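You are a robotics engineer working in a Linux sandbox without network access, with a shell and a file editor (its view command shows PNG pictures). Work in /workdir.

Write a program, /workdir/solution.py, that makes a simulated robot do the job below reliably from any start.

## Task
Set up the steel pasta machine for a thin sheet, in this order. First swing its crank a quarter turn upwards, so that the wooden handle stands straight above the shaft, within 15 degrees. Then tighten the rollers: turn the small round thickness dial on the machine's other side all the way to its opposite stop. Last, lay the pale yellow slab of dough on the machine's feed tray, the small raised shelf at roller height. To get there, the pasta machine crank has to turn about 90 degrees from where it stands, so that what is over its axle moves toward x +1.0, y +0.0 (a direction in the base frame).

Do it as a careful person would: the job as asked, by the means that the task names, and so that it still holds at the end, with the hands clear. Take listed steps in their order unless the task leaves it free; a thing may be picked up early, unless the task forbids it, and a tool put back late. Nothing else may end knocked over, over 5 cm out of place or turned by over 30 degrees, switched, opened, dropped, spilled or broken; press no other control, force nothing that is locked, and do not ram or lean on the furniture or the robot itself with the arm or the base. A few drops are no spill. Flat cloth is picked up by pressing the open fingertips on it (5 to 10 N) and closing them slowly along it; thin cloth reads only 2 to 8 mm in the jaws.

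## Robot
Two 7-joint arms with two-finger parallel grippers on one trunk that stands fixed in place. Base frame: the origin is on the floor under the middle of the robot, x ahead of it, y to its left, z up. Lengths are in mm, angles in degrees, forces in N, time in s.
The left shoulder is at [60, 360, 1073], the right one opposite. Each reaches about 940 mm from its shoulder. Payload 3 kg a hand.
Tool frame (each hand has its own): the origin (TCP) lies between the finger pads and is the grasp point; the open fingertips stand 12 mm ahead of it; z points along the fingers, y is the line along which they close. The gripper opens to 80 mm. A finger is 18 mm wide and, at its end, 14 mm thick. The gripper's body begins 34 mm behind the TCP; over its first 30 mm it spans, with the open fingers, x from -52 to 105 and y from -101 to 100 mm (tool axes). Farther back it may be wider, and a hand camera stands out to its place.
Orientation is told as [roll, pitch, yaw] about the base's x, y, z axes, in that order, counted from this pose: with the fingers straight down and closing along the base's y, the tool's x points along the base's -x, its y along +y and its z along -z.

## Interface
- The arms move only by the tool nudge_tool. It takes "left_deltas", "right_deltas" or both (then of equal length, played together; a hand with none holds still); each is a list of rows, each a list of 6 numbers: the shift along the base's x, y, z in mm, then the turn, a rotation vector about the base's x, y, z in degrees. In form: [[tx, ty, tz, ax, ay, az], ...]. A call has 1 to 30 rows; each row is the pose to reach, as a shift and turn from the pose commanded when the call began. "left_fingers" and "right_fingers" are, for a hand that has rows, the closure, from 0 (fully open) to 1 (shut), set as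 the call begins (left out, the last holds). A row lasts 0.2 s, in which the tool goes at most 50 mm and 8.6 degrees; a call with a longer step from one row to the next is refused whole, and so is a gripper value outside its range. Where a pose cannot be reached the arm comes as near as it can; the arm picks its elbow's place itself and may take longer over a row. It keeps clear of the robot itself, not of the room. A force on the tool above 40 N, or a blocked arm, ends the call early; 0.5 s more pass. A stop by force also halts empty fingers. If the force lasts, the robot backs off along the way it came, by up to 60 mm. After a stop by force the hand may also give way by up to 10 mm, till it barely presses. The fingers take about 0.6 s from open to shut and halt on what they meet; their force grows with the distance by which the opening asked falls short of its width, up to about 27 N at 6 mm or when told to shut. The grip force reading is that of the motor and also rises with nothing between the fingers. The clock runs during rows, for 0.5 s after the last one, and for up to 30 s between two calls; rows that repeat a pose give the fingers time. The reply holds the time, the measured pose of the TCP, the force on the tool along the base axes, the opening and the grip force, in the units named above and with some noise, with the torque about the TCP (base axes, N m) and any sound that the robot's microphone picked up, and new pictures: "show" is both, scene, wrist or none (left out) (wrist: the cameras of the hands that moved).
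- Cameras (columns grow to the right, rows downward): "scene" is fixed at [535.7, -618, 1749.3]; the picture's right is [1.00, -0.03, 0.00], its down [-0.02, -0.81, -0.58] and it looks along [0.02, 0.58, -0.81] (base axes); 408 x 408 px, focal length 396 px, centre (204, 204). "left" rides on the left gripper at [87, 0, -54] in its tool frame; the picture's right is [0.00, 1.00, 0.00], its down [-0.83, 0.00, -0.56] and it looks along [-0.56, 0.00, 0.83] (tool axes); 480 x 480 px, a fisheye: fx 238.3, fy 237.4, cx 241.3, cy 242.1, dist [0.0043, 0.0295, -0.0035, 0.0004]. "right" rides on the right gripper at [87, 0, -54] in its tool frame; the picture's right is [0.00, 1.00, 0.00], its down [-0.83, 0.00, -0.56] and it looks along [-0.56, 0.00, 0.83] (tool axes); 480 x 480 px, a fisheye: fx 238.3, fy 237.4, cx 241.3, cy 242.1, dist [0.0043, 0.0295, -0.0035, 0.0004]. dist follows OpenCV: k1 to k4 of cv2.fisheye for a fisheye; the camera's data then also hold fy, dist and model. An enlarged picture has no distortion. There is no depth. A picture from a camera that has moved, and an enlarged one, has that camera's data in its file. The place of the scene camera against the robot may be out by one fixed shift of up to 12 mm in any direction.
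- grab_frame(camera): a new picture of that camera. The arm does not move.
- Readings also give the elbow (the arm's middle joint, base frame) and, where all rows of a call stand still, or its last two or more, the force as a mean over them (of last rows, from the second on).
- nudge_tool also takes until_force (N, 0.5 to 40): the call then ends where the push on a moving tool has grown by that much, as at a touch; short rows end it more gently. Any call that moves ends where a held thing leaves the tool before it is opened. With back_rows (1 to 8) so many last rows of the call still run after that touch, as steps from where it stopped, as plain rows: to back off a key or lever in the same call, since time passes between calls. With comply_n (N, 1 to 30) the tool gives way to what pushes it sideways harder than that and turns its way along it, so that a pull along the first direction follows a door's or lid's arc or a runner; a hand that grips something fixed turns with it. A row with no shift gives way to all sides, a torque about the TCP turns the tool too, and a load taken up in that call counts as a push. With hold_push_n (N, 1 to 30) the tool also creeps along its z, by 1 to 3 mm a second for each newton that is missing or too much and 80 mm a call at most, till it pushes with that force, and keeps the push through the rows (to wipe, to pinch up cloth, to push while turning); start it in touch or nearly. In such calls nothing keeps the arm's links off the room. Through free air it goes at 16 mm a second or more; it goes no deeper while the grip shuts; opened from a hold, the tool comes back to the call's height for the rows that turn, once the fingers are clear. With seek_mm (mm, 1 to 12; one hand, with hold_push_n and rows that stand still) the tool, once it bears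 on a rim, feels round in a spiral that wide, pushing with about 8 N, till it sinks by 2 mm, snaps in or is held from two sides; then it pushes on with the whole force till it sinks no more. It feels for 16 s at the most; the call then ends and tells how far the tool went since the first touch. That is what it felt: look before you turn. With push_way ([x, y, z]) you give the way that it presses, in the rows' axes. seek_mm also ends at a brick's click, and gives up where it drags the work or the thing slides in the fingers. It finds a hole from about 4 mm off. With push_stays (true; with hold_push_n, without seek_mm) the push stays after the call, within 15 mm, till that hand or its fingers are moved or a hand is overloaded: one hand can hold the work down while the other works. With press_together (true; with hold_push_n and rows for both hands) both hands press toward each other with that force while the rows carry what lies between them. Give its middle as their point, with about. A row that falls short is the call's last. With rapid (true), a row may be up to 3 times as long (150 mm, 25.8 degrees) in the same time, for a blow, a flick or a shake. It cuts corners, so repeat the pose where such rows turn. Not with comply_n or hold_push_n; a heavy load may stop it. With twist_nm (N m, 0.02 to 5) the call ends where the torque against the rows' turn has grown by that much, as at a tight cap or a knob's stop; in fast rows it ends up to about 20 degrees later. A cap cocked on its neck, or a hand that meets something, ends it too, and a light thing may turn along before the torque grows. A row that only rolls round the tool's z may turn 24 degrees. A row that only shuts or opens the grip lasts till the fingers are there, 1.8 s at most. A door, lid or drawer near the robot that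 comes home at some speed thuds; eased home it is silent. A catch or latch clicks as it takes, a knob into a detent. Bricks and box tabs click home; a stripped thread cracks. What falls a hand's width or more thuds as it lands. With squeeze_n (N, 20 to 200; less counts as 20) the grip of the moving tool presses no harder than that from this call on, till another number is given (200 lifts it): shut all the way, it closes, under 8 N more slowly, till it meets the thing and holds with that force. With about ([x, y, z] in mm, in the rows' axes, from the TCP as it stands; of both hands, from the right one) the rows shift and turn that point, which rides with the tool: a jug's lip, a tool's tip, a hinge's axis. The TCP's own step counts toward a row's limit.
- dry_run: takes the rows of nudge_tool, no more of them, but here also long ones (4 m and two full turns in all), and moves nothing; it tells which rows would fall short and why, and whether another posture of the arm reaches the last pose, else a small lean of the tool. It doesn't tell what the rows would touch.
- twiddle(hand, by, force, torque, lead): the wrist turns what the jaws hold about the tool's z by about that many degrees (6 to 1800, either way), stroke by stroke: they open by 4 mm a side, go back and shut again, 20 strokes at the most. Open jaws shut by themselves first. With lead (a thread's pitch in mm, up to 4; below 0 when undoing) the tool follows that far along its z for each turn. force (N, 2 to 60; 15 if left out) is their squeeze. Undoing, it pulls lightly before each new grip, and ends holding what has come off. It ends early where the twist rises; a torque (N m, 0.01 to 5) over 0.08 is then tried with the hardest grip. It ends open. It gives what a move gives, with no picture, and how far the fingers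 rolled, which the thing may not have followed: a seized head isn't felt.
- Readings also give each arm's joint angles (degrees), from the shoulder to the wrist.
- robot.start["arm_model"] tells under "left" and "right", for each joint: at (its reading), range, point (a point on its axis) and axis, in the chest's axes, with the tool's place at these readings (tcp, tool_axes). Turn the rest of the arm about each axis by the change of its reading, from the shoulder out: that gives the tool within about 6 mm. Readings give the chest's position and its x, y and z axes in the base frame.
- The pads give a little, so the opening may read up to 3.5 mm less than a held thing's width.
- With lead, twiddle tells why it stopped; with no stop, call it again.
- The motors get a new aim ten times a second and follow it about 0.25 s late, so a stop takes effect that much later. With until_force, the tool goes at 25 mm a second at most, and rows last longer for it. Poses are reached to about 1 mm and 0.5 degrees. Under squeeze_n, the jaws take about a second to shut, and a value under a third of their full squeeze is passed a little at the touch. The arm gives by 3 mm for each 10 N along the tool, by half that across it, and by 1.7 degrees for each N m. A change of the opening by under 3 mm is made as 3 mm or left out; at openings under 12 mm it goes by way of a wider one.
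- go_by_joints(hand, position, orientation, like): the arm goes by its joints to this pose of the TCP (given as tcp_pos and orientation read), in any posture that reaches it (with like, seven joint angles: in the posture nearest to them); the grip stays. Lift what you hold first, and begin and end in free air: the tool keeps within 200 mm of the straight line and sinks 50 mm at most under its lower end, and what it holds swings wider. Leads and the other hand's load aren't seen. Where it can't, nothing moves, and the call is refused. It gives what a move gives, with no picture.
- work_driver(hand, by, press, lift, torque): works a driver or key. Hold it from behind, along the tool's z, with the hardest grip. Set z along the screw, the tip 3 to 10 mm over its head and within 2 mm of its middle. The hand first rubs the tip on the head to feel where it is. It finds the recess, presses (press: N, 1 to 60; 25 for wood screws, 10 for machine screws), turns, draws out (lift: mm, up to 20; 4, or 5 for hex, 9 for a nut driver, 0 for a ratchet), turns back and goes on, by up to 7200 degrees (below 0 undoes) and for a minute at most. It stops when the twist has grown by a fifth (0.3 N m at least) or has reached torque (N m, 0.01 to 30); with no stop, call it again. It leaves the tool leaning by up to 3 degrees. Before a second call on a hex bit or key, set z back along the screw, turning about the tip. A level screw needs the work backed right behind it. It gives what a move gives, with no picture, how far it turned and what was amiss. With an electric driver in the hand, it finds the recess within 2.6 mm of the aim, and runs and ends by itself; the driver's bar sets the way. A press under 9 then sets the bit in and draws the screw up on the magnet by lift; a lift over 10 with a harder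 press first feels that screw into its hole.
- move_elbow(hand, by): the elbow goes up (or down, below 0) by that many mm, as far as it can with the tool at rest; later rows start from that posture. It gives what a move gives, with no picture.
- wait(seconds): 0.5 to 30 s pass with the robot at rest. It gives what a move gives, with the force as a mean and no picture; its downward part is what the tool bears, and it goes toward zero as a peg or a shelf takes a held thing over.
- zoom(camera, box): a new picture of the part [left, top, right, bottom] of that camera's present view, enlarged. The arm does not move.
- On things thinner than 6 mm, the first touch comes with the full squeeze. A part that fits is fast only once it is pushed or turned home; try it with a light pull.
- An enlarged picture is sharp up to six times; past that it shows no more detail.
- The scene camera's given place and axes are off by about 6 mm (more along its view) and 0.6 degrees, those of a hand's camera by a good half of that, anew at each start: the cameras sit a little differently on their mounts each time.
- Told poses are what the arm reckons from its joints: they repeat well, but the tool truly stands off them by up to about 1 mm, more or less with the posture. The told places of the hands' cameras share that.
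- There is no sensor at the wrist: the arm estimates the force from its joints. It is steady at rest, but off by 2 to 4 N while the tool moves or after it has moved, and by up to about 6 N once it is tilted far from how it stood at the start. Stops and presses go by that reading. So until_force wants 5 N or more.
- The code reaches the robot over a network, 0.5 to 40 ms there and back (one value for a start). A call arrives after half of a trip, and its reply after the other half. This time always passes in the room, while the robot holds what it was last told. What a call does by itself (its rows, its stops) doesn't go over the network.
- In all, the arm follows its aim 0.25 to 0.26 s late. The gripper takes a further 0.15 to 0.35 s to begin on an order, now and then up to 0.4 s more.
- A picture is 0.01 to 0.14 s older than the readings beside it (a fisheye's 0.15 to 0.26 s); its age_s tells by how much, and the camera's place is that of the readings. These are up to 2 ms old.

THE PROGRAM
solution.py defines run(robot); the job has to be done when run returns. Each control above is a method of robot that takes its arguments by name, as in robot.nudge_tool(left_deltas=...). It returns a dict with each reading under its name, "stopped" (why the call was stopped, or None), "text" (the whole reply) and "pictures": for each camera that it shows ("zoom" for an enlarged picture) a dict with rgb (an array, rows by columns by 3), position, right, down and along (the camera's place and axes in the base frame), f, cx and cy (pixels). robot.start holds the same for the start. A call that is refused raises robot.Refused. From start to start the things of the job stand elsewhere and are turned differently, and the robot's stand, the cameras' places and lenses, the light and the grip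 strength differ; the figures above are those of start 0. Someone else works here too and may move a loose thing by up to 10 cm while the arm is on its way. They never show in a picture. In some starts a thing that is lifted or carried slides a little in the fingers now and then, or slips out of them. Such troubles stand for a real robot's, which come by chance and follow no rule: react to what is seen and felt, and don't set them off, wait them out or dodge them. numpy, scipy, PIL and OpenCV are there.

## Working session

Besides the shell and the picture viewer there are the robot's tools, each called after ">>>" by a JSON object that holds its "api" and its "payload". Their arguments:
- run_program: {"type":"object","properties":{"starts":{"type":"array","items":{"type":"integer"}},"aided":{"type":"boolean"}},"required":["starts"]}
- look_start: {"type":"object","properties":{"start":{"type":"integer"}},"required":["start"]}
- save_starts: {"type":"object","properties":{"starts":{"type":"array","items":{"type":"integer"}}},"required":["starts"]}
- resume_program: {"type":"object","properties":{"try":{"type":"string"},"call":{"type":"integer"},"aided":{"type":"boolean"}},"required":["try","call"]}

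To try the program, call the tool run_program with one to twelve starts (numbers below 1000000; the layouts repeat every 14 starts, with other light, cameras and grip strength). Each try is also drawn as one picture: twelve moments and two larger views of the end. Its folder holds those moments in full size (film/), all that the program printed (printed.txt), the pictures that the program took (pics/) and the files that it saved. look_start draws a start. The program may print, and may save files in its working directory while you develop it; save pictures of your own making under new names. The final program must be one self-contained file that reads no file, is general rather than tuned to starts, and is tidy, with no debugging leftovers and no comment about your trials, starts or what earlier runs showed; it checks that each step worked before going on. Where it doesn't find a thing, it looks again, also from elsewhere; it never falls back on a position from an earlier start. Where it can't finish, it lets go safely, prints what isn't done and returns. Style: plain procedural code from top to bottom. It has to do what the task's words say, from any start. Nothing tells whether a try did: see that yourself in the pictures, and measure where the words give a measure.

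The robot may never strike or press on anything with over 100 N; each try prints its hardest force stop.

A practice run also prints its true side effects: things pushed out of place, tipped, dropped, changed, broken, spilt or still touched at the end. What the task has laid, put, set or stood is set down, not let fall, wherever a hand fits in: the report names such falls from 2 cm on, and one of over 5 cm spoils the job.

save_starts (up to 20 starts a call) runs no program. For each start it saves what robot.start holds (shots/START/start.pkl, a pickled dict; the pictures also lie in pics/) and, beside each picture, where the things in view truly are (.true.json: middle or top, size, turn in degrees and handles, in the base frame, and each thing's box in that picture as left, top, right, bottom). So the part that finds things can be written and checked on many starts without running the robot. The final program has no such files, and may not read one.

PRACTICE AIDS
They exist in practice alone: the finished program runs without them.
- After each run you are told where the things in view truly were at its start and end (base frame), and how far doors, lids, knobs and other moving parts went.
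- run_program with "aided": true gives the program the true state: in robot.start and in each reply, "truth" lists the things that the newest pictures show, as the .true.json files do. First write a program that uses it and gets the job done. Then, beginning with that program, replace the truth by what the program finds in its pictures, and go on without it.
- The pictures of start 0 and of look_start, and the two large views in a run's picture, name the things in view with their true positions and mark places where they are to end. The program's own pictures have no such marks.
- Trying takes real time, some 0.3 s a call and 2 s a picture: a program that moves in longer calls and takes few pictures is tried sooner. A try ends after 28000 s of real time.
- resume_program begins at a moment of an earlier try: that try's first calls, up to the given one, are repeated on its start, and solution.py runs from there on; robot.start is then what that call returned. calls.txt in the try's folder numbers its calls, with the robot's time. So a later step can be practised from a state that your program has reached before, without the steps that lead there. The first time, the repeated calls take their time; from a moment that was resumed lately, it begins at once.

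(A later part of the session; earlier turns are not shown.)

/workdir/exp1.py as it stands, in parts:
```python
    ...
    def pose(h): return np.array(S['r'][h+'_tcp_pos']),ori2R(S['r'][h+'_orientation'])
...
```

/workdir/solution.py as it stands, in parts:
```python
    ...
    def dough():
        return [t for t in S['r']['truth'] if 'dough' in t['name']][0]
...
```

```bash
cd /workdir; mkdir -p src; cat > src/a_head.py <<'E'
"""Set up the pasta machine: crank upright, thickness dial to its other stop, dough on the feed tray.

Places on the machine are given in its own frame, in mm: the origin lies on the counter under the
gap between the rollers, u points toward the feed tray, v toward the dial and z up.
"""
import itertools

import cv2
import numpy as np
from scipy import ndimage
from scipy.spatial.transform import Rotation

HANDS = ("left", "right")
DOWN = np.diag([-1.0, 1.0, -1.0])      # tool axes at orientation [0, 0, 0]
PARK = {"left": np.array([370.0, 300.0, 1240.0]), "right": np.array([370.0, -320.0, 1240.0])}
COUNTER_HEIGHTS = (880, 840, 920, 800, 960, 760)

CRANK_SHAFT = np.array([-13.0, -148.0, 100.0])    # level with the middle of the handle
CRANK_RADIUS = 70.0
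HANDLE_WIDTH = 22.0
DIAL_FACE = np.array([13.0, 115.5, 100.0])
DIAL_GRIP = np.array([13.0, 117.0, 100.0])
DIAL_WIDTH = 34.0
TRAY = np.array([48.5, 0.0, 132.0])
DOUGH_SIZE = np.array([85.0, 60.0, 16.0])


class Failed(Exception):
    """A step cannot be finished."""


# ---------------------------------------------------------------- geometry

def rot(axis, degrees):
    return Rotation.from_euler(axis, degrees, degrees=True).as_matrix()


def wrap(degrees):
    return (degrees + 180.0) % 360.0 - 180.0


def to_base(machine, points):
    """Points of the machine's frame in the base frame; machine is [x, y, z, yaw]."""
    return np.asarray(points, float) @ rot("z", machine[3]).T + machine[:3]


def to_machine(machine, points):
    return (np.asarray(points, float) - machine[:3]) @ rot("z", machine[3])


def handle_place(angle):
    """Middle of the wooden handle; the crank's angle is 0 toward the robot and 90 upright."""
    return CRANK_SHAFT + rot("y", angle) @ [-CRANK_RADIUS, 0.0, 0.0]


def line(a, b, count):
    return np.linspace(np.array(a, float), np.array(b, float), count)

E
cat > src/c_plan.py <<'E'

# ---------------------------------------------------------------- planning

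def arm_frames(model, joints):
    """Joint points, joint axes, TCP and tool axes (chest frame) for rows of joint angles."""
    turn = np.tile(np.eye(3), (len(joints), 1, 1))
    shift = np.zeros((len(joints), 3))
    points, axes = [], []
    for i, (point, axis) in enumerate(zip(model["point"], model["axis"])):
        points.append(turn @ point + shift)
        axes.append(turn @ axis)
        step = Rotation.from_rotvec(axes[-1] * (joints[:, i:i + 1] - model["at"][i]), degrees=True).as_matrix()
        shift = np.einsum("nij,nj->ni", step, shift - points[-1]) + points[-1]
        turn = step @ turn
    return np.stack(points, 1), np.stack(axes, 1), turn @ model["tcp"] + shift, turn @ np.transpose(model["tool_axes"])


def track(model, joints, places, axes):
    """Move rows of joint angles toward their tool poses by damped least squares."""
    low, high = np.transpose(model["range"])
    for _ in range(3):
        points, joint_axes, tcp, tool = arm_frames(model, joints)
        error = np.hstack([(places - tcp) / 300, Rotation.from_matrix(axes @ tool.transpose(0, 2, 1)).as_rotvec()])
        jacobian = np.concatenate([np.cross(joint_axes, tcp[:, None] - points) / 300, joint_axes], 2)
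        normal = jacobian.transpose(0, 2, 1) @ jacobian + 1e-3 * np.eye(6)
        step = np.degrees(jacobian @ np.linalg.solve(normal, error[..., None]))[..., 0]
        joints = np.clip(joints + np.clip(step, -15, 15), low, high)
    return joints, points, 300 * np.linalg.norm(error, axis=1)


def machine_corners(crank):
    """Points along those edges of the machine that the hand could meet."""
    edges = [line(handle_place(crank) + [0, -22, 11], handle_place(crank) + [0, 26, 11], 3)]
    for side in (-1, 1):
        edges += [line([-48, 97 * side, 136], [48, 97 * side, 136], 5), line([9, 75 * side, 144], [90, 75 * side, 144], 4),
                  line([-48, 97 * side, 20], [-48, 97 * side, 110], 4), line([48, 97 * side, 20], [48, 97 * side, 110], 4)]
    edges += [line([u, -75, 132], [u, 75, 132], 4) for u in (-48, 9, 90)]
    return np.vstack(edges)


def clearance(machine, corners, tcp, tool, joint_points):
    """Room in mm between the arm and the machine, the counter and what may stand or hang around."""
    local = np.einsum("nki,nij->nkj", to_base(machine, corners)[None] - tcp[:, None], tool)
    room = []
    for low, high in (([-52, -101, -130], [45, 101, -34]), ([45, -25, -110], [105, 25, -34])):
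        room.append(np.maximum(low - local, local - high).max(2).min(1))
    body = [[x, y, z] for x in (-52, 45) for y in (-101, 101) for z in (-34, -110)] + [[105, 0, -38], [105, 0, -80]]
    body = to_machine(machine, np.einsum("nij,kj->nki", tool, body) + tcp[:, None])
    elbow, wrist, tail = joint_points[:, 3], joint_points[:, 5], tcp - 240 * tool[:, :, 2]
    links = to_machine(machine, np.stack([elbow, (elbow + wrist) / 2, wrist, tail, tcp - 150 * tool[:, :, 2]], 1))
    room.append(np.linalg.norm(links[:, :, None] - corners, axis=3).min((1, 2)) - 75)
    for points, radius, floor in ((body, 0, 12), (links, 55, 45)):
        u, v, z = points.transpose(2, 0, 1)
        beside = np.where(v > 110, 28, floor)
        room += [(z - np.maximum(floor, beside)).min(1) - radius,
                 (400 - v).min(1) - radius,
                 np.maximum.reduce([300 - v, 380 - z, -160 - u]).min(1) - radius,
                 np.maximum(190 - u, z - 215).min(1) - radius]
    return np.min(room, 0)


def route_costs(world, hand, machine, crank, routes):
    """For routes (equally long lists of tool poses): 0 if the arm follows with ease, over 100 if it cannot."""
    model, reading = world["arms"][hand], world["reading"]
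    chest = np.array(reading["chest position"])
    low, high = np.transpose(model["range"])
    corners = machine_corners(crank)
    places = np.array([[pose[0] for pose in [tool_pose(world, hand)] + route] for route in routes])
    axes = np.array([[pose[1] for pose in [tool_pose(world, hand)] + route] for route in routes])
    joints = np.tile(reading[hand + "_joint angles"], (len(routes), 1))
    costs = np.zeros(len(routes))
    for k in range(places.shape[1] - 1):
        shift = places[:, k + 1] - places[:, k]
        turn = Rotation.from_matrix(axes[:, k + 1] @ axes[:, k].transpose(0, 2, 1)).as_rotvec()
        count = int(max(np.linalg.norm(shift, axis=1).max() / 60, np.linalg.norm(turn, axis=1).max() / 0.25)) + 1
        for part in np.arange(1, count + 1) / count:
            tcp = places[:, k] + part * shift
            tool = Rotation.from_rotvec(part * turn).as_matrix() @ axes[:, k]
            joints, points, miss = track(model, joints, tcp - chest, tool)
            limit = np.minimum(joints - low, high - joints).min(1)
            slack = 719 - np.linalg.norm(points[:, 5] - points[:, 0], axis=1)
            room = clearance(machine, corners, tcp, tool, points + chest) if k else np.full(len(routes), 99.0)
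            costs = np.maximum(costs, 1000 * (miss > 6) + 100 * (room < 0) + 4 * np.maximum(8 - room, 0)
                               + 3 * np.maximum(18 - limit, 0) + 2 * np.maximum(22 - slack, 0))
    return costs


def best_plan(world, machine, crank, plans, what):
    """The plan (a dict with hand, route and cost) that is best once reach and room are counted."""
    for hand in HANDS:
        own = [plan for plan in plans if plan["hand"] == hand]
        if own:
            for plan, cost in zip(own, route_costs(world, hand, machine, crank, [plan["route"] for plan in own])):
                plan["strain"] = cost
    plans = [plan for plan in plans if plan["strain"] < 100]
    if not plans:
        raise Failed(f"no arm can get at {what}")
    return min(plans, key=lambda plan: plan["cost"] + plan["strain"])


def backed(pose, distance):
    return pose[0] - distance * pose[1][:, 2], pose[1]


def at_height(machine, pose, height):
    return np.r_[pose[0][:2], max(pose[0][2], machine[2] + height)], pose[1]


def side_grip(machine, point, plan, swing):
    """Tool pose at a point on the machine's side: leaning outward, and swung about the rollers' direction."""
    axes = rot("z", machine[3]) @ rot("y", swing) @ rot("x", plan["lean"]) @ rot("z", plan["spin"]) @ DOWN
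    return to_base(machine, point), axes


def way_in(machine, hand, plan, grip):
    """Poses from the parked hand to one that looks at the machine from above, then on to a grip on its side."""
    side = -np.sign(plan["lean"])
    facing = rot("z", machine[3])
    above = to_base(machine, [-130, 70 * side, 290])
    ready = backed(grip, 85)
    high = at_height(machine, ready, 230)
    halfway = (above + high[0]) / 2, facing @ rot("z", plan["spin"] / 2) @ DOWN
    return [(PARK[hand], DOWN), (above, facing @ DOWN), halfway, high, ready]


def plan_crank(world, machine, angle):
    plans = []
    for hand, lean, first, sweep, spin in itertools.product(
            HANDS, (10, 25, 40), (-50, -40, -25, -10), (46, 31), (90, -90, -270)):
        plan = {"hand": hand, "lean": lean, "spin": spin, "first": first, "sweep": sweep}
        grips = [side_grip(machine, handle_place(a), plan, swing) for a, swing in (
            (angle, first), ((angle + 90) / 2, first + sweep), (90 - sweep, first), (90, first + sweep))]
        plan["route"] = way_in(machine, hand, plan, grips[0]) + grips + [backed(grips[-1], 70)]
        plan["cost"] = 0.2 * abs(lean - 25) + 0.1 * abs(first + 30) + 0.5 * (46 - sweep) + 25 * (spin == -90) + 10 * (spin == -270)
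        plans.append(plan)
    return best_plan(world, machine, -90, plans, "the crank")


def plan_dial(world, machine):
    plans = []
    for hand, lean, first, sweep, spin in itertools.product(
            HANDS, (-32, -38, -44, -50, -58), (-45, -35, -25, -15, 0), (62, 47, 37, 27), (-90, 270)):
        plan = {"hand": hand, "lean": lean, "spin": spin, "first": first, "sweep": sweep}
        grips = [side_grip(machine, DIAL_GRIP, plan, swing) for swing in (first, first + sweep, first)]
        plan["route"] = way_in(machine, hand, plan, grips[0]) + grips
        plan["cost"] = 0.3 * abs(lean + 44) + 0.1 * abs(first + sweep / 2) + 0.5 * (62 - sweep) + 10 * (spin == 270)
        plans.append(plan)
    return best_plan(world, machine, 90, plans, "the dial")


def top_grip(place, floor, heading, lean):
    """Tool pose over a place with the fingertips just above a floor, leaning about the line of closing."""
    tips = 12 * np.cos(np.radians(lean)) + 9 * abs(np.sin(np.radians(lean)))
    return np.r_[place[:2], floor + tips + 1.5], rot("z", heading) @ rot("y", lean) @ DOWN


def plan_dough(world, machine, dough, hands=HANDS):
    """Plan to take the dough ([x, y, floor, heading of its length]) and to lay it on the tray."""
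    plans = []
    tray = to_base(machine, TRAY)
    for hand, half_turns, lean, laid in itertools.product(
            hands, (-1, 0, 1), (0, -10, -18, 10, 20, 30, 38), range(-90, 91, 15)):
        heading = wrap(2 * dough[3]) / 2 + 180 * half_turns
        end = heading + wrap(2 * (machine[3] + laid - heading)) / 2
        end += 180 * np.sign(laid) * (abs(laid) == 90 and np.sign(end - heading) != np.sign(laid))
        take, lay = top_grip(dough, dough[2], heading, lean), top_grip(tray, tray[2], end, lean)
        high = at_height(machine, take, 215)
        halfway = (PARK[hand] + high[0]) / 2, rot("z", heading / 2) @ DOWN
        over = np.r_[lay[0][:2], lay[0][2] + 45], lay[1]
        beside = to_base(machine, [0, 0.6 * np.clip(to_machine(machine, dough[:3])[1], -170, 170), 215]), lay[1]
        route = [(PARK[hand], DOWN), halfway, high, take, high, beside, over, lay, over]
        depth = np.hypot(DOUGH_SIZE[0] * np.cos(np.radians(laid)), DOUGH_SIZE[1] * np.sin(np.radians(laid)))
        cost = 0.2 * abs(lean) + 5 * abs(half_turns) + 1.5 * max(depth - 64, 0) + 0.02 * abs(end - heading)
        plans.append({"hand": hand, "lean": lean, "heading": heading, "end": end, "route": route, "cost": cost})
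    return best_plan(world, machine, 90, plans, "the dough and the tray")

E
cat > /tmp/a.py <<'E'
import pickle,json,time
exec(open('src/a_head.py').read()+open('src/c_plan.py').read())
def tool_pose(world,hand):
    r=world['reading']; return np.array(r[hand+'_tcp_pos']),Rotation.from_euler('xyz',r[hand+'_orientation'],degrees=True).as_matrix()@DOWN
# compare with log
st=pickle.load(open('shots/0/start.pkl','rb')); log=pickle.load(open('runs/004_start0/log.pkl','rb'))
for hand in HANDS:
    q=np.array([st[hand+'_joint angles']]); last=tool_pose({'reading':st},hand)
    for tag,r in log:
        p=tool_pose({'reading':r},hand)
        if np.linalg.norm(p[0]-last[0])<2 and np.abs(p[1]-last[1]).max()<.02: continue
        rv=Rotation.from_matrix(p[1]@last[1].T).as_rotvec()
        for t in np.arange(1,9)/8: q,_,m=track(st['arm_model'][hand],q,(last[0]+t*(p[0]-last[0])-[0,0,1073])[None],(Rotation.from_rotvec(t*rv).as_matrix()@last[1])[None])
        last=p
        if tag in('pre','away','carry','out'): print(hand,tag,np.round(q[0]-r[hand+'_joint angles']))
for s in range(14):
    st=pickle.load(open(f'shots/{s}/start.pkl','rb'))
    th={t['name']:t for t in json.load(open(f'shots/{s}/pics/000_scene.true.json'))['things']}
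    t=th['pasta machine feed tray']; yaw=t['yaw']+90; m=np.r_[np.array(t['top'])-rot('z',yaw)@[47,0,132],yaw]
    d=th['slab of pasta dough']; d=np.r_[d['centre'][:2],891,d['yaw']]
    w={'arms':st['arm_model'],'reading':st}
    t0=time.time(); out=[]
    for f in (lambda:plan_crank(w,m,0),lambda:plan_dial(w,m),lambda:plan_dough(w,m,d)):
        try: p=f(); out.append(' '.join(str(v if isinstance(v,str) else round(v)) for k,v in p.items() if k!='route'))
        except Failed as e: out.append(str(e))
    print(s,' | '.join(out),round(time.time()-t0,1))
E
python3 /tmp/a.py
```

```text
left pre [ 1.  0. -1. -0.  0.  0. -0.]
left out [  9.  -0. -10.  -0.   3.   2.  -1.]
left away [ 13.   0. -12.  -0.  -2.   0.   2.]
right pre [-0. -0.  0.  0. -0. -0.  0.]
right out [-2. -0.  2.  0. -0. -0.  0.]
right away [-3. -0.  2.  0.  1.  0. -0.]
right pre [-3.  0.  3.  0. -1. -0.  1.]
right carry [-4.  0.  5. -0. -4.  1.  2.]
0 right 40 90 -40 46 4 0 | no arm can get at the dial | right -18 0 60 9 3 1.9
1 left 25 -90 -40 46 26 0 | no arm can get at the dial | left 0 0 -75 2 0 1.9
2 left 10 -90 -50 46 30 0 | no arm can get at the dial | left 20 -180 -105 10 4 1.7
3 right 40 90 -25 46 4 0 | no arm can get at the dial | left 30 -180 -105 12 7 1.9
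4 right 25 90 -25 46 0 0 | no arm can get at the dial | right -18 0 75 5 0 1.9
5 right 25 90 -10 46 2 9 | no arm can get at the dial | right 10 -45 30 4 0 2.0
6 right 40 90 -40 46 4 0 | no arm can get at the dial | right 30 180 210 35 24 1.8
7 left 25 -90 -25 46 26 0 | no arm can get at the dial | left 0 45 -30 2 0 2.1
8 left 25 -90 -40 46 26 0 | no arm can get at the dial | left 0 0 -75 2 0 1.9
9 left 25 -90 -50 31 34 1 | no arm can get at the dial | left 30 -180 -120 17 8 2.0
10 left 25 -90 -50 46 27 0 | no arm can get at the dial | left 0 0 -75 2 0 1.8
11 right 25 90 -25 46 0 0 | no arm can get at the dial | right -18 0 75 5 4 1.9
12 right 40 90 -25 46 4 0 | no arm can get at the dial | left 30 -180 -105 12 4 1.8
13 right 25 90 -40 46 1 0 | no arm can get at the dial | left 30 -180 -105 12 4 1.9
```

```bash
cd /workdir; cat > /tmp/b.py <<'E'
import pickle,json,time
exec(open('src/a_head.py').read()+open('src/c_plan.py').read().replace("    return np.min(room, 0)","    if V: print(np.round(to_machine(machine,tcp[0])),np.round(np.array(room)[:,0]))\n    return np.min(room, 0)").replace("            costs = np.max","            if V: print('      ',k,np.round(joints[0]),np.round([miss[0],limit[0],slack[0]]))\n            costs = np.max"))
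def tool_pose(world,hand):
    r=world['reading']; return np.array(r[hand+'_tcp_pos']),Rotation.from_euler('xyz',r[hand+'_orientation'],degrees=True).as_matrix()@DOWN
def load(s):
    st=pickle.load(open(f'shots/{s}/start.pkl','rb'))
    th={t['name']:t for t in json.load(open(f'shots/{s}/pics/000_scene.true.json'))['things']}
    t=th['pasta machine feed tray']; yaw=t['yaw']+90; m=np.r_[np.array(t['top'])-rot('z',yaw)@[47,0,132],yaw]
    d=th['slab of pasta dough']; d=np.r_[d['centre'][:2],891,d['yaw']]
    return {'arms':st['arm_model'],'reading':st},m,d
V=1
w,m,d=load(0)
plan={'lean':-44,'spin':-90}
grips=[side_grip(m,DIAL_GRIP,plan,s) for s in (-30,30)]
print(route_costs(w,'left',m,90,[way_in(m,'left',plan,grips[0])+grips]))
E
python3 /tmp/b.py | paste - - | tail -22
```

```text
[-166.  106.  300.] [153. 198. 260. 306. 193.  93. 304. 350.  13.  97. 301.]	       1 [17.  5. 11. 96. -1. 79. 28.] [  0.  78. 125.]
[-130.   70.  290.] [143. 167. 241. 296. 229. 129. 268. 340.  33. 130. 265.]	       1 [19. 15. 12. 85. -3. 81. 31.] [ 0. 79. 89.]
[-116.   83.  282.] [136. 172. 229. 288. 209. 109. 235. 332.  30. 119. 251.]	       2 [17. 16. 12. 84. -3. 80. 18.] [ 0. 78. 87.]
[-102.   97.  275.] [128. 165. 219. 281. 193.  93. 205. 325.  28. 107. 237.]	       2 [15. 18. 13. 83. -4. 80.  6.] [ 0. 77. 84.]
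[-88. 110. 268.] [139. 158. 210. 274. 181.  81. 178. 318.  25.  96. 223.]	       2 [13. 19. 13. 82. -4. 79. -7.] [ 0. 76. 81.]
[-74. 123. 260.] [150. 150. 201. 266. 174.  74. 156. 310.  22.  84. 209.]	       2 [ 12.  21.  14.  81.  -5.  79. -20.] [ 0. 75. 78.]
[-64. 132. 255.] [157. 157. 199. 249. 162.  62. 147. 303.   9.  60. 218.]	       3 [  8.  16.  15.  91.  -2.  65. -31.] [  0.  83. 108.]
[-55. 141. 250.] [153. 153. 196. 228. 151.  51. 142. 293.  -1.  37. 224.]	       3 [  4.  13.  17.  99.   4.  53. -45.] [  0.  75. 136.]
[-46. 150. 245.] [148. 148. 192. 208. 132.  40. 140. 279.  -9.  16. 226.]	       3 [ -0.  11.  19. 104.  14.  42. -63.] [  0.  70. 157.]
[-36. 158. 240.] [143. 143. 189. 189. 114.  44. 141. 263. -16. -23. 224.]	       3 [ -5.  12.  23. 107.  27.  36. -84.] [  1.  67. 169.]
[-27. 167. 235.] [139. 139. 188. 167. 102.  51. 130. 244. -26. -61. 218.]	       3 [ -12.   13.   28.  108.   42.   34. -108.] [  1.  66. 170.]
[-18. 176. 230.] [137. 137. 188. 146.  93.  58. 117. 223. -40. -55. 207.]	       3 [ -18.   16.   33.  106.   54.   37. -129.] [  1.  68. 164.]
[-18. 176. 191.] [113. 113. 162. 107.  93.  85. 117. 185. -44. -16. 207.]	       4 [ -18.   19.   33.  108.   57.   34. -134.] [  0.  66. 170.]
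[-18. 176. 153.] [ 89.  97. 140.  69.  93.  85. 117. 146. -48.  23. 207.]	       4 [ -18.   23.   34.  109.   59.   31. -139.] [  0.  64. 174.]
[ -2. 147. 126.] [ 46.  77. 100.  42. 122. 114. 101. 120. -42.  49. 191.]	       5 [ -14.   29.   34.  105.   57.   27. -138.] [  0.  60. 157.]
[ 13. 117. 100.] [  5.  54.  62.  16. 152. 144.  86.  93. -32.  75. 176.]	       5 [ -10.   35.   33.  100.   55.   23. -137.] [  0.  56. 139.]
[ 13. 117. 100.] [ 10.  58.  66.  29. 152. 144.  79. 103. -21.  61. 155.]	       6 [  -5.   35.   25.   95.   47.   36. -119.] [  0.  64. 122.]
[ 13. 117. 100.] [ 18.  58.  68.  27. 152. 155.  76. 107. -18.  47. 133.]	       6 [  -3.   38.   21.   88.   41.   48. -106.] [ 0. 61. 99.]
[ 13. 117. 100.] [ 20.  60.  68.  27. 152. 155.  65. 107. -16.  24. 104.]	       6 [ -2.  42.  19.  79.  37.  61. -94.] [ 0. 57. 72.]
[ 13. 117. 100.] [ 15.  54.  66.  29. 152. 144.  45. 103. -14.  23.  69.]	       6 [ -1.  49.  18.  67.  35.  75. -83.] [ 0. 50. 42.]
[ 13. 117. 100.] [ 13.  60.  63.  16. 152. 144.  32.  93.  -9.  54.  36.]	       6 [  0.  59.  18.  49.  34.  90. -71.] [ 0. 40. 14.]
[376.51063315]	
```

```bash
cd /workdir; python3 - <<'E'
s=open('src/c_plan.py').read()
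s=s.replace("""    for points, radius, floor in""","""    wall = max(410, to_machine(machine, joint_points[0, 0])[1] + 150)
    for points, radius, floor in""")
s=s.replace("(400 - v).min(1)","(wall - v).min(1)").replace("[300 - v, 380 - z,","[wall - 105 - v, 385 - z,")
s=s.replace("""    high = at_height(machine, ready, 230)
    halfway = (above + high[0]) / 2, facing""","""    halfway = at_height(machine, ((above + ready[0]) / 2, None), 230)[0], facing""").replace("halfway, high, ready]","halfway, ready]")
open('src/c_plan.py','w').write(s)
E
python3 /tmp/a.py | tail -14
```

```text
0 right 40 90 -25 46 4 0 | left -44 -90 -35 62 0 4 | right -18 0 60 9 3 1.8
1 left 25 -90 -40 46 26 0 | no arm can get at the dial | left 0 0 -75 2 0 1.8
2 left 10 -90 -50 46 30 0 | no arm can get at the dial | left 20 -180 -105 10 4 1.7
3 right 40 90 -25 46 4 0 | no arm can get at the dial | left 30 -180 -105 12 7 1.8
4 right 25 90 -25 46 0 0 | left -32 -90 -15 47 12 25 | right -18 0 75 5 0 1.7
5 right 25 90 -10 46 2 9 | no arm can get at the dial | right 10 -45 30 4 0 1.9
6 right 40 90 -40 46 4 0 | left -44 -90 -35 47 9 10 | right 30 180 210 35 24 1.7
7 left 25 -90 -25 46 26 0 | no arm can get at the dial | left 0 45 -30 2 0 2.0
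8 left 25 -90 -40 46 26 0 | no arm can get at the dial | left 0 0 -75 2 0 1.8
9 left 25 -90 -50 31 34 1 | no arm can get at the dial | left 30 -180 -120 17 8 1.9
10 left 25 -90 -50 46 27 0 | no arm can get at the dial | left 0 0 -75 2 0 1.7
11 right 25 90 -25 46 0 0 | no arm can get at the dial | right -18 0 75 5 4 1.7
12 right 40 90 -25 46 4 0 | no arm can get at the dial | left 30 -180 -105 12 4 1.6
13 right 40 90 -25 46 4 0 | no arm can get at the dial | left 30 -180 -105 12 4 1.7
```

```bash
cd /workdir; sed -i 's/^w,m,d=load(0)/import sys; w,m,d=load(int(sys.argv[1]))/' /tmp/b.py; python3 /tmp/b.py 1 | paste - - | tail -14;  python3 /tmp/b.py 3 | paste - - | tail -12
```

```text
[-64. 132. 217.] [120. 120. 162. 211. 172.  67. 147. 265. 200.  95. 218.]	       3 [-19.   2.   5. 113.   8.  59. -72.] [  0.  61. 193.]
[-55. 141. 204.] [110. 110. 153. 182. 161.  78. 142. 247. 164.  59. 224.]	       3 [-21.   3.   4. 115.  19.  54. -90.] [  0.  59. 202.]
[-46. 150. 191.] [100. 100. 145. 155. 142.  95. 140. 226. 126.  21. 226.]	       3 [ -23.    6.    4.  115.   31.   52. -109.] [  0.  59. 202.]
[-36. 158. 179.] [ 93.  93. 139. 127. 124. 110. 141. 201.  87. -18. 224.]	       3 [ -26.    9.    5.  113.   42.   55. -128.] [  0.  61. 194.]
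[-27. 167. 166.] [ 88.  88. 137.  98. 112. 106. 130. 175.  49. -10. 218.]	       3 [ -30.   14.    5.  110.   50.   61. -144.] [  0.  64. 178.]
[-18. 176. 153.] [ 89.  97. 140.  69. 103.  90. 117. 146.  12.  16. 207.]	       3 [ -33.   20.    6.  104.   55.   69. -157.] [  0.  52. 157.]
[ -2. 147. 126.] [ 46.  77. 100.  42. 132. 119. 101. 120.  42.  42. 191.]	       4 [ -31.   22.    7.  105.   56.   64. -158.] [  0.  51. 160.]
[ 13. 117. 100.] [  5.  54.  62.  16. 162. 149.  86.  93.  71.  68. 176.]	       4 [ -29.   25.    9.  105.   58.   60. -159.] [  0.  50. 161.]
[ 13. 117. 100.] [ 10.  58.  66.  29. 162. 149.  79. 103.  71.  57. 155.]	       5 [ -27.   27.    7.   99.   49.   66. -144.] [  0.  65. 138.]
[ 13. 117. 100.] [ 18.  58.  68.  27. 162. 160.  76. 107.  71.  49. 133.]	       5 [ -25.   31.    5.   92.   42.   75. -131.] [  0.  68. 111.]
[ 13. 117. 100.] [ 20.  60.  68.  27. 162. 160.  65. 107.  71.  44. 104.]	       5 [ -24.   37.    4.   82.   37.   86. -119.] [ 0. 62. 80.]
[ 13. 117. 100.] [ 15.  54.  66.  29. 162. 149.  45. 103.  71.  45.  69.]	       5 [ -23.   44.    3.   69.   33.   98. -108.] [ 0. 55. 49.]
[ 13. 117. 100.] [ 13.  60.  63.  16. 162. 149.  32.  93.  71.  52.  36.]	       5 [-23.  54.   3.  52.  32. 112. -96.] [ 0. 45. 18.]
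[202.38530095]	
[-46. 150. 191.] [100. 100. 145. 155. 142.  95. 140. 226. 126.  21. 226.]	       3 [  1.   0.   3. 124.  29.  39. -88.] [  1.  50. 243.]
[-36. 158. 179.] [ 93.  93. 139. 127. 124. 110. 141. 201.  87. -18. 224.]	       3 [   0.    2.    2.  125.   45.   38. -113.] [  1.  49. 244.]
[-27. 167. 166.] [ 88.  88. 137.  98. 112. 106. 130. 175.  49. -10. 218.]	       3 [  -2.    5.    1.  123.   59.   43. -135.] [  1.  51. 235.]
[-18. 176. 153.] [ 89.  97. 140.  69. 103.  90. 117. 146.  12.  20. 207.]	       3 [  -6.   10.    1.  120.   68.   51. -154.] [  0.  54. 222.]
[ -2. 147. 126.] [ 46.  77. 100.  42. 132. 119. 101. 120.  42.  45. 191.]	       4 [  -4.   14.    2.  118.   71.   48. -155.] [  0.  54. 212.]
[ 13. 117. 100.] [  5.  54.  62.  16. 162. 149.  86.  93.  71.  70. 176.]	       4 [  -2.   19.    4.  115.   74.   44. -156.] [  0.  53. 200.]
[ 13. 117. 100.] [ 10.  58.  66.  29. 162. 149.  79. 103.  71.  59. 155.]	       5 [  -1.   21.    2.  110.   62.   51. -139.] [  0.  64. 181.]
[ 13. 117. 100.] [ 18.  58.  68.  27. 162. 160.  76. 107.  71.  40. 133.]	       5 [  -1.   24.    0.  104.   53.   60. -124.] [  0.  70. 157.]
[ 13. 117. 100.] [ 20.  60.  68.  27. 162. 160.  65. 107.  71.  19. 104.]	       5 [  -1.   28.   -1.   97.   48.   71. -112.] [  0.  71. 128.]
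[ 13. 117. 100.] [ 15.  54.  66.  29. 162. 149.  45. 103.  71.  12.  69.]	       5 [  -1.   34.   -2.   87.   44.   82. -101.] [ 0. 65. 97.]
[ 13. 117. 100.] [ 13.  60.  63.  16. 162. 149.  32.  93.  71.   4.  36.]	       5 [ -2.  41.  -2.  77.  43.  94. -91.] [ 0. 58. 66.]
[202.38530095]	
```

```bash
cd /workdir; python3 - <<'E'
s=open('src/c_plan.py').read()
i=s.index("    above = to_base(machine, [-130"); j=s.index("def plan_crank")
s=s[:i]+'''    above = to_base(machine, [-130, 50 * side, 280]), facing @ DOWN
    halfway = to_base(machine, [-90, 60 * side, 260]), facing @ rot("z", plan["spin"] / 2) @ DOWN
    ready = backed(grip, 70)
    leaning = to_base(machine, [to_machine(machine, ready[0])[0] - 15, 105 * side, 205]), ready[1]
    return [(PARK[hand], DOWN), above, halfway, leaning, ready]


'''+s[j:]
s=s.replace("tcp - 240 *","tcp - 250 *")
open('src/c_plan.py','w').write(s)
E
python3 /tmp/a.py | tail -14
```

```text
0 right 40 90 -25 46 4 0 | left -44 -90 -35 62 0 4 | right -18 0 60 9 3 1.7
1 left 25 -90 -40 46 26 0 | no arm can get at the dial | left 0 0 -75 2 0 1.7
2 left 10 -90 -50 46 30 0 | no arm can get at the dial | left 20 -180 -105 10 4 1.7
3 right 40 90 -25 46 4 0 | no arm can get at the dial | left 30 -180 -105 12 7 1.7
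4 right 25 90 -25 46 0 0 | left -44 -90 -35 62 0 4 | right -18 0 75 5 0 1.7
5 right 25 90 -10 46 2 7 | no arm can get at the dial | right 10 -45 30 4 0 1.8
6 right 40 90 -40 46 4 0 | left -50 -90 -25 37 15 0 | right 30 180 210 35 24 1.7
7 left 25 -90 -25 46 26 0 | no arm can get at the dial | left 0 45 -30 2 0 2.0
8 left 25 -90 -40 46 26 0 | no arm can get at the dial | left 0 0 -75 2 0 1.8
9 left 25 -90 -50 31 34 1 | no arm can get at the dial | left 30 -180 -120 17 8 1.9
10 left 25 -90 -50 46 27 0 | no arm can get at the dial | left 0 0 -75 2 0 1.8
11 right 25 90 -25 46 0 0 | left -44 -90 -35 62 0 30 | right -18 0 75 5 4 1.9
12 right 40 90 -25 46 4 0 | no arm can get at the dial | left 30 -180 -105 12 4 1.9
13 right 40 90 -25 46 4 0 | no arm can get at the dial | left 30 -180 -105 12 4 2.0
```

```bash
cd /workdir; python3 /tmp/b.py 1 | paste - - | tail -21 | head -15
```

```text
[-130.   50.  280.] [133. 162. 234. 286. 259. 154. 268. 330. 305. 200. 265.]	       1 [-17. -10.  11. 117.   2.  73.  -7.] [  0.  57. 207.]
[-120.   52.  275.] [128. 167. 226. 281. 250. 145. 239. 325. 302. 198. 255.]	       2 [-16.  -8.  10. 115.   1.  73. -18.] [  0.  59. 202.]
[-110.   55.  270.] [123. 160. 219. 276. 244. 139. 213. 320. 300. 195. 245.]	       2 [-16.  -6.  10. 114.   1.  72. -29.] [  0.  60. 196.]
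[-100.   58.  265.] [120. 155. 212. 271. 244. 139. 191. 315. 298. 192. 235.]	       2 [-15.  -4.   9. 113.   1.  72. -40.] [  0.  61. 190.]
[-90.  60. 260.] [131. 150. 205. 266. 247. 142. 172. 310. 295. 190. 225.]	       2 [-15.  -2.   9. 111.   0.  71. -51.] [  0.  63. 184.]
[-80.  68. 251.] [129. 148. 193. 245. 236. 131. 162. 299. 263. 158. 233.]	       3 [-16.  -4.   7. 116.   8.  62. -66.] [  0.  58. 203.]
[-69.  75. 242.] [135. 135. 180. 220. 226. 121. 156. 285. 228. 123. 238.]	       3 [-16.  -4.   5. 118.  18.  56. -83.] [  0.  56. 216.]
[-59.  82. 232.] [119. 119. 165. 196. 209. 112. 153. 267. 190.  85. 239.]	       3 [ -16.   -2.    3.  119.   29.   53. -101.] [  0.  55. 220.]
[-48.  90. 223.] [102. 102. 150. 172. 193. 104. 153. 246. 151.  46. 236.]	       3 [ -17.    1.    1.  118.   41.   54. -120.] [  0.  56. 215.]
[-38.  98. 214.] [ 87.  87. 136. 146. 181.  97. 141. 223. 113.   8. 228.]	       3 [ -19.    5.   -0.  116.   51.   59. -138.] [  0.  58. 203.]
[-27. 105. 205.] [ 75.  75. 125. 121. 174.  91. 126. 198.  76. -29. 216.]	       3 [ -21.   10.   -1.  111.   58.   67. -153.] [  0.  56. 185.]
[-20. 135. 174.] [ 74.  74. 121.  90. 144. 119. 119. 168.  46.  -0. 209.]	       4 [ -23.   15.   -2.  108.   58.   68. -156.] [  0.  53. 172.]
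[-12. 166. 144.] [ 74.  90. 126.  59. 113. 100. 111. 137.  16.  24. 201.]	       4 [ -24.   21.   -3.  104.   58.   69. -159.] [  0.  50. 157.]
[  0. 141. 122.] [ 39.  73.  93.  37. 138. 125.  99. 115.  40.  45. 189.]	       5 [ -23.   23.   -1.  105.   60.   66. -159.] [  0.  50. 159.]
[ 13. 117. 100.] [  5.  54.  62.  16. 162. 149.  86.  93.  64.  66. 176.]	       5 [ -21.   25.    0.  105.   61.   62. -160.] [  0.  49. 159.]
```

```bash
cd /workdir; python3 - <<'E'
s=open('src/c_plan.py').read()
s=s.replace("105 * side, 205]","80 * side, 192]")
s=s.replace("np.maximum.reduce([wall - 105 - v, 385 - z, -160 - u]).min(1)","np.linalg.norm(np.maximum([wall - 105 - v, 388 - z, -160 - u], 0), axis=0).min(1)")
open('src/c_plan.py','w').write(s)
E
python3 /tmp/a.py | tail -14
```

```text
0 right 40 90 -25 46 4 0 | left -44 -90 -35 62 0 4 | right -18 0 60 9 3 1.9
1 left 25 -90 -40 46 26 0 | left -44 -90 -35 62 0 4 | left 0 0 -75 2 0 1.9
2 left 10 -90 -50 46 30 0 | left -44 -90 -35 62 0 10 | left 20 -180 -105 10 4 1.8
3 right 40 90 -25 46 4 0 | left -44 -90 -35 62 0 4 | left 30 -180 -105 12 7 1.9
4 right 25 90 -25 46 0 0 | left -44 -90 -35 62 0 4 | right -18 0 75 5 0 1.8
5 right 25 90 -10 46 2 7 | right -38 270 -35 27 31 60 | right 10 -45 30 4 0 1.9
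6 right 40 90 -40 46 4 0 | left -50 -90 -25 37 15 0 | right 30 180 210 35 24 1.8
7 left 25 -90 -25 46 26 0 | no arm can get at the dial | left 0 45 -30 2 0 1.9
8 left 25 -90 -40 46 26 0 | left -44 -90 -35 62 0 4 | left 0 0 -75 2 0 1.8
9 left 25 -90 -50 31 34 1 | left -44 -90 -35 37 14 14 | left 30 -180 -120 17 8 1.9
10 left 25 -90 -50 46 27 0 | left -44 -90 -35 62 0 4 | left 0 0 -75 2 0 1.8
11 right 25 90 -25 46 0 0 | left -44 -90 -35 62 0 4 | right -18 0 75 5 4 2.0
12 right 40 90 -25 46 4 0 | left -44 -90 -35 62 0 4 | left 30 -180 -105 12 4 1.8
13 right 40 90 -25 46 4 0 | left -44 -90 -35 62 0 4 | left 30 -180 -105 12 4 2.0
```

```bash
cd /workdir; python3 /tmp/b.py 7 | paste - - | cut -c1-170| sed -n '1~2p' | tail -14; sed "s/^plan=.*/plan={'lean':-38,'spin':270}/; s/(-30,30)/(-35,-8)/; s/'left'/'right'/g" /tmp/b.py > /tmp/c.py;  python3 /tmp/c.py 5 | paste - - | sed -n '1~2p' | tail -17
```

```text
       0 [-20. -41.   1. 129.   1.  92. -19.] [  0.  45. 266.]	       0 [-18. -44.   6. 131.   4.  92. -14.] [  0.  43. 275.]
[-198.  -83.  340.] [193. 220. 287. 362. 385. 280. 289. 360. 155. 288. 333.]	       1 [-19. -49.  13. 138.  10.  91.   2.] [  0.  36. 308.]
[-153.    6.  300.] [153. 190. 254. 306. 297. 192. 272. 349. 175. 224. 288.]	       1 [-29. -53.   8. 146.   6.  86.   9.] [  0.  28. 352.]
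[-120.   53.  275.] [128. 167. 226. 281. 250. 145. 239. 325. 180. 180. 255.]	       2 [-32. -50.   2. 149.   2.  81.   3.] [  0.  25. 367.]
[-100.   57.  265.] [120. 155. 212. 271. 244. 139. 191. 315. 160. 168. 235.]	       2 [-26. -47.  -4. 149.  -3.  78. -17.] [  0.  25. 364.]
[-80.  63. 249.] [127. 146. 191. 243. 240. 139. 162. 297. 132. 143. 233.]	       3 [-21. -49. -11. 154.  -5.  67. -36.] [  0.  20. 394.]
[-59.  70. 226.] [109. 109. 157. 189. 221. 140. 153. 260.  86.  98. 239.]	       3 [-16. -56. -25. 164.  -6.  47. -59.] [  0.  10. 448.]
[-38.  77. 203.] [ 67.  67. 119. 135. 202. 149. 141. 212.  23.  29. 228.]	       3 [ -6. -60. -46. 168.  -6.  33. -86.] [  0.   6. 474.]
[-20. 123. 168.] [ 62.  62. 107.  83. 156. 148. 119. 161. -15.  10. 209.]	       4 [  -1.  -62.  -66.  165.   -8.   33. -108.] [  0.   9. 458.]
[  0. 141. 122.] [ 39.  73.  93.  37. 138. 170.  99. 115. -29.  55. 189.]	       5 [   6.  -58.  -77.  163.  -10.   28. -114.] [  0.  11. 444.]
[ 13. 117. 100.] [ 10.  58.  66.  29. 162. 209.  79. 103. -22.  63. 155.]	       6 [  15.  -51.  -79.  158.   -5.   31. -107.] [  0.  16. 417.]
[ 13. 117. 100.] [ 20.  60.  68.  27. 162. 221.  65. 107.   3.  23. 103.]	       6 [ 23. -42. -81. 146.   2.  53. -95.] [  0.  28. 352.]
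[ 13. 117. 100.] [ 13.  60.  63.  16. 162. 203.  32.  93.  23. -22.  32.]	       6 [ 39. -36. -94. 133.   8.  73. -83.] [  0.  41. 285.]
       0 [-16. -43.  -2. 128.  -1.  94. -17.] [  0.  46. 262.]	       0 [-15. -44.   3. 131.   2.  94. -12.] [  0.  43. 272.]
[-235. -105.  344.] [197. 197. 309. 366. 403. 312. 324. 391. 460. 362. 370.]	       1 [-15. -38.  16. 130.  10.  87.   7.] [  0.  44. 268.]
[-183.  -28.  312.] [165. 165. 266. 334. 326. 221. 292. 362. 383. 278. 318.]	       1 [-21. -22.  25. 121.   9.  79.  27.] [  0.  53. 229.]
[-130.   50.  280.] [133. 162. 234. 286. 259. 154. 268. 330. 305. 200. 265.]	       1 [-25.  -3.  33. 109.   2.  74.  52.] [  0.  65. 174.]
[-122.   52.  276.] [129. 166. 228. 282. 244. 139. 220. 326. 303. 198. 257.]	       2 [-24.  -2.  32. 108.   1.  74.  26.] [  0.  66. 171.]
[-114.   54.  272.] [125. 160. 222. 278. 255. 150. 192. 322. 301. 196. 249.]	       2 [-24.  -1.  32. 107.   0.  73.  -1.] [  0.  67. 167.]
[-106.   56.  268.] [121. 121. 216. 274. 287. 186. 188. 318. 299. 194. 241.]	       2 [-24.   1.  32. 106.  -0.  73. -28.] [  0.  68. 164.]
[-98.  58. 264.] [152. 117. 210. 270. 271. 167. 178. 314. 297. 192. 233.]	       2 [-25.   2.  32. 105.  -1.  73. -55.] [  0.  69. 160.]
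[-90.  60. 260.] [138. 113. 205. 266. 242. 138. 177. 310. 295. 190. 225.]	       2 [-25.   4.  32. 104.  -2.  73. -82.] [  0.  70. 157.]
[-77.  64. 245.] [122. 122. 181. 226. 211. 122. 165. 291. 235. 130. 205.]	       3 [ -22.   16.   34.   91.  -14.   89. -101.] [  0.  83. 107.]
[-65.  69. 230.] [106. 106. 157. 187. 198. 140. 151. 265. 177.  72. 201.]	       3 [ -17.   27.   36.   79.  -27.  102. -123.] [ 0. 72. 73.]
[-52.  73. 215.] [ 84.  84. 135. 147. 185. 172. 158. 234. 136.  31. 210.]	       3 [ -12.   33.   36.   75.  -41.  109. -146.] [ 0. 63. 62.]
[-40.  78. 200.] [ 63.  63. 114. 116. 204. 164. 140. 203. 119.  16. 227.]	       3 [ -11.   33.   37.   80.  -53.  107. -170.] [ 0. 39. 75.]
[-26. 120. 169.] [ 59.  59. 104.  82. 158. 140. 133. 165.  81.  11. 229.]	       4 [  -6.   41.   36.   73.  -62.  106. -182.] [ 0. 27. 57.]
[ -3. 139. 123.] [ 31.  72.  84.  36. 139. 171. 110. 119.  63.  50. 206.]	       5 [  -3.   50.   34.   65.  -65.  105. -182.] [ 0. 27. 40.]
[ 13. 117. 100.] [  2.  59.  60.  34. 161. 214.  83. 110.  84.  55. 165.]	       6 [  -8.   52.   36.   62.  -59.  105. -192.] [ 0. 17. 34.]
[59.27570867]	
```

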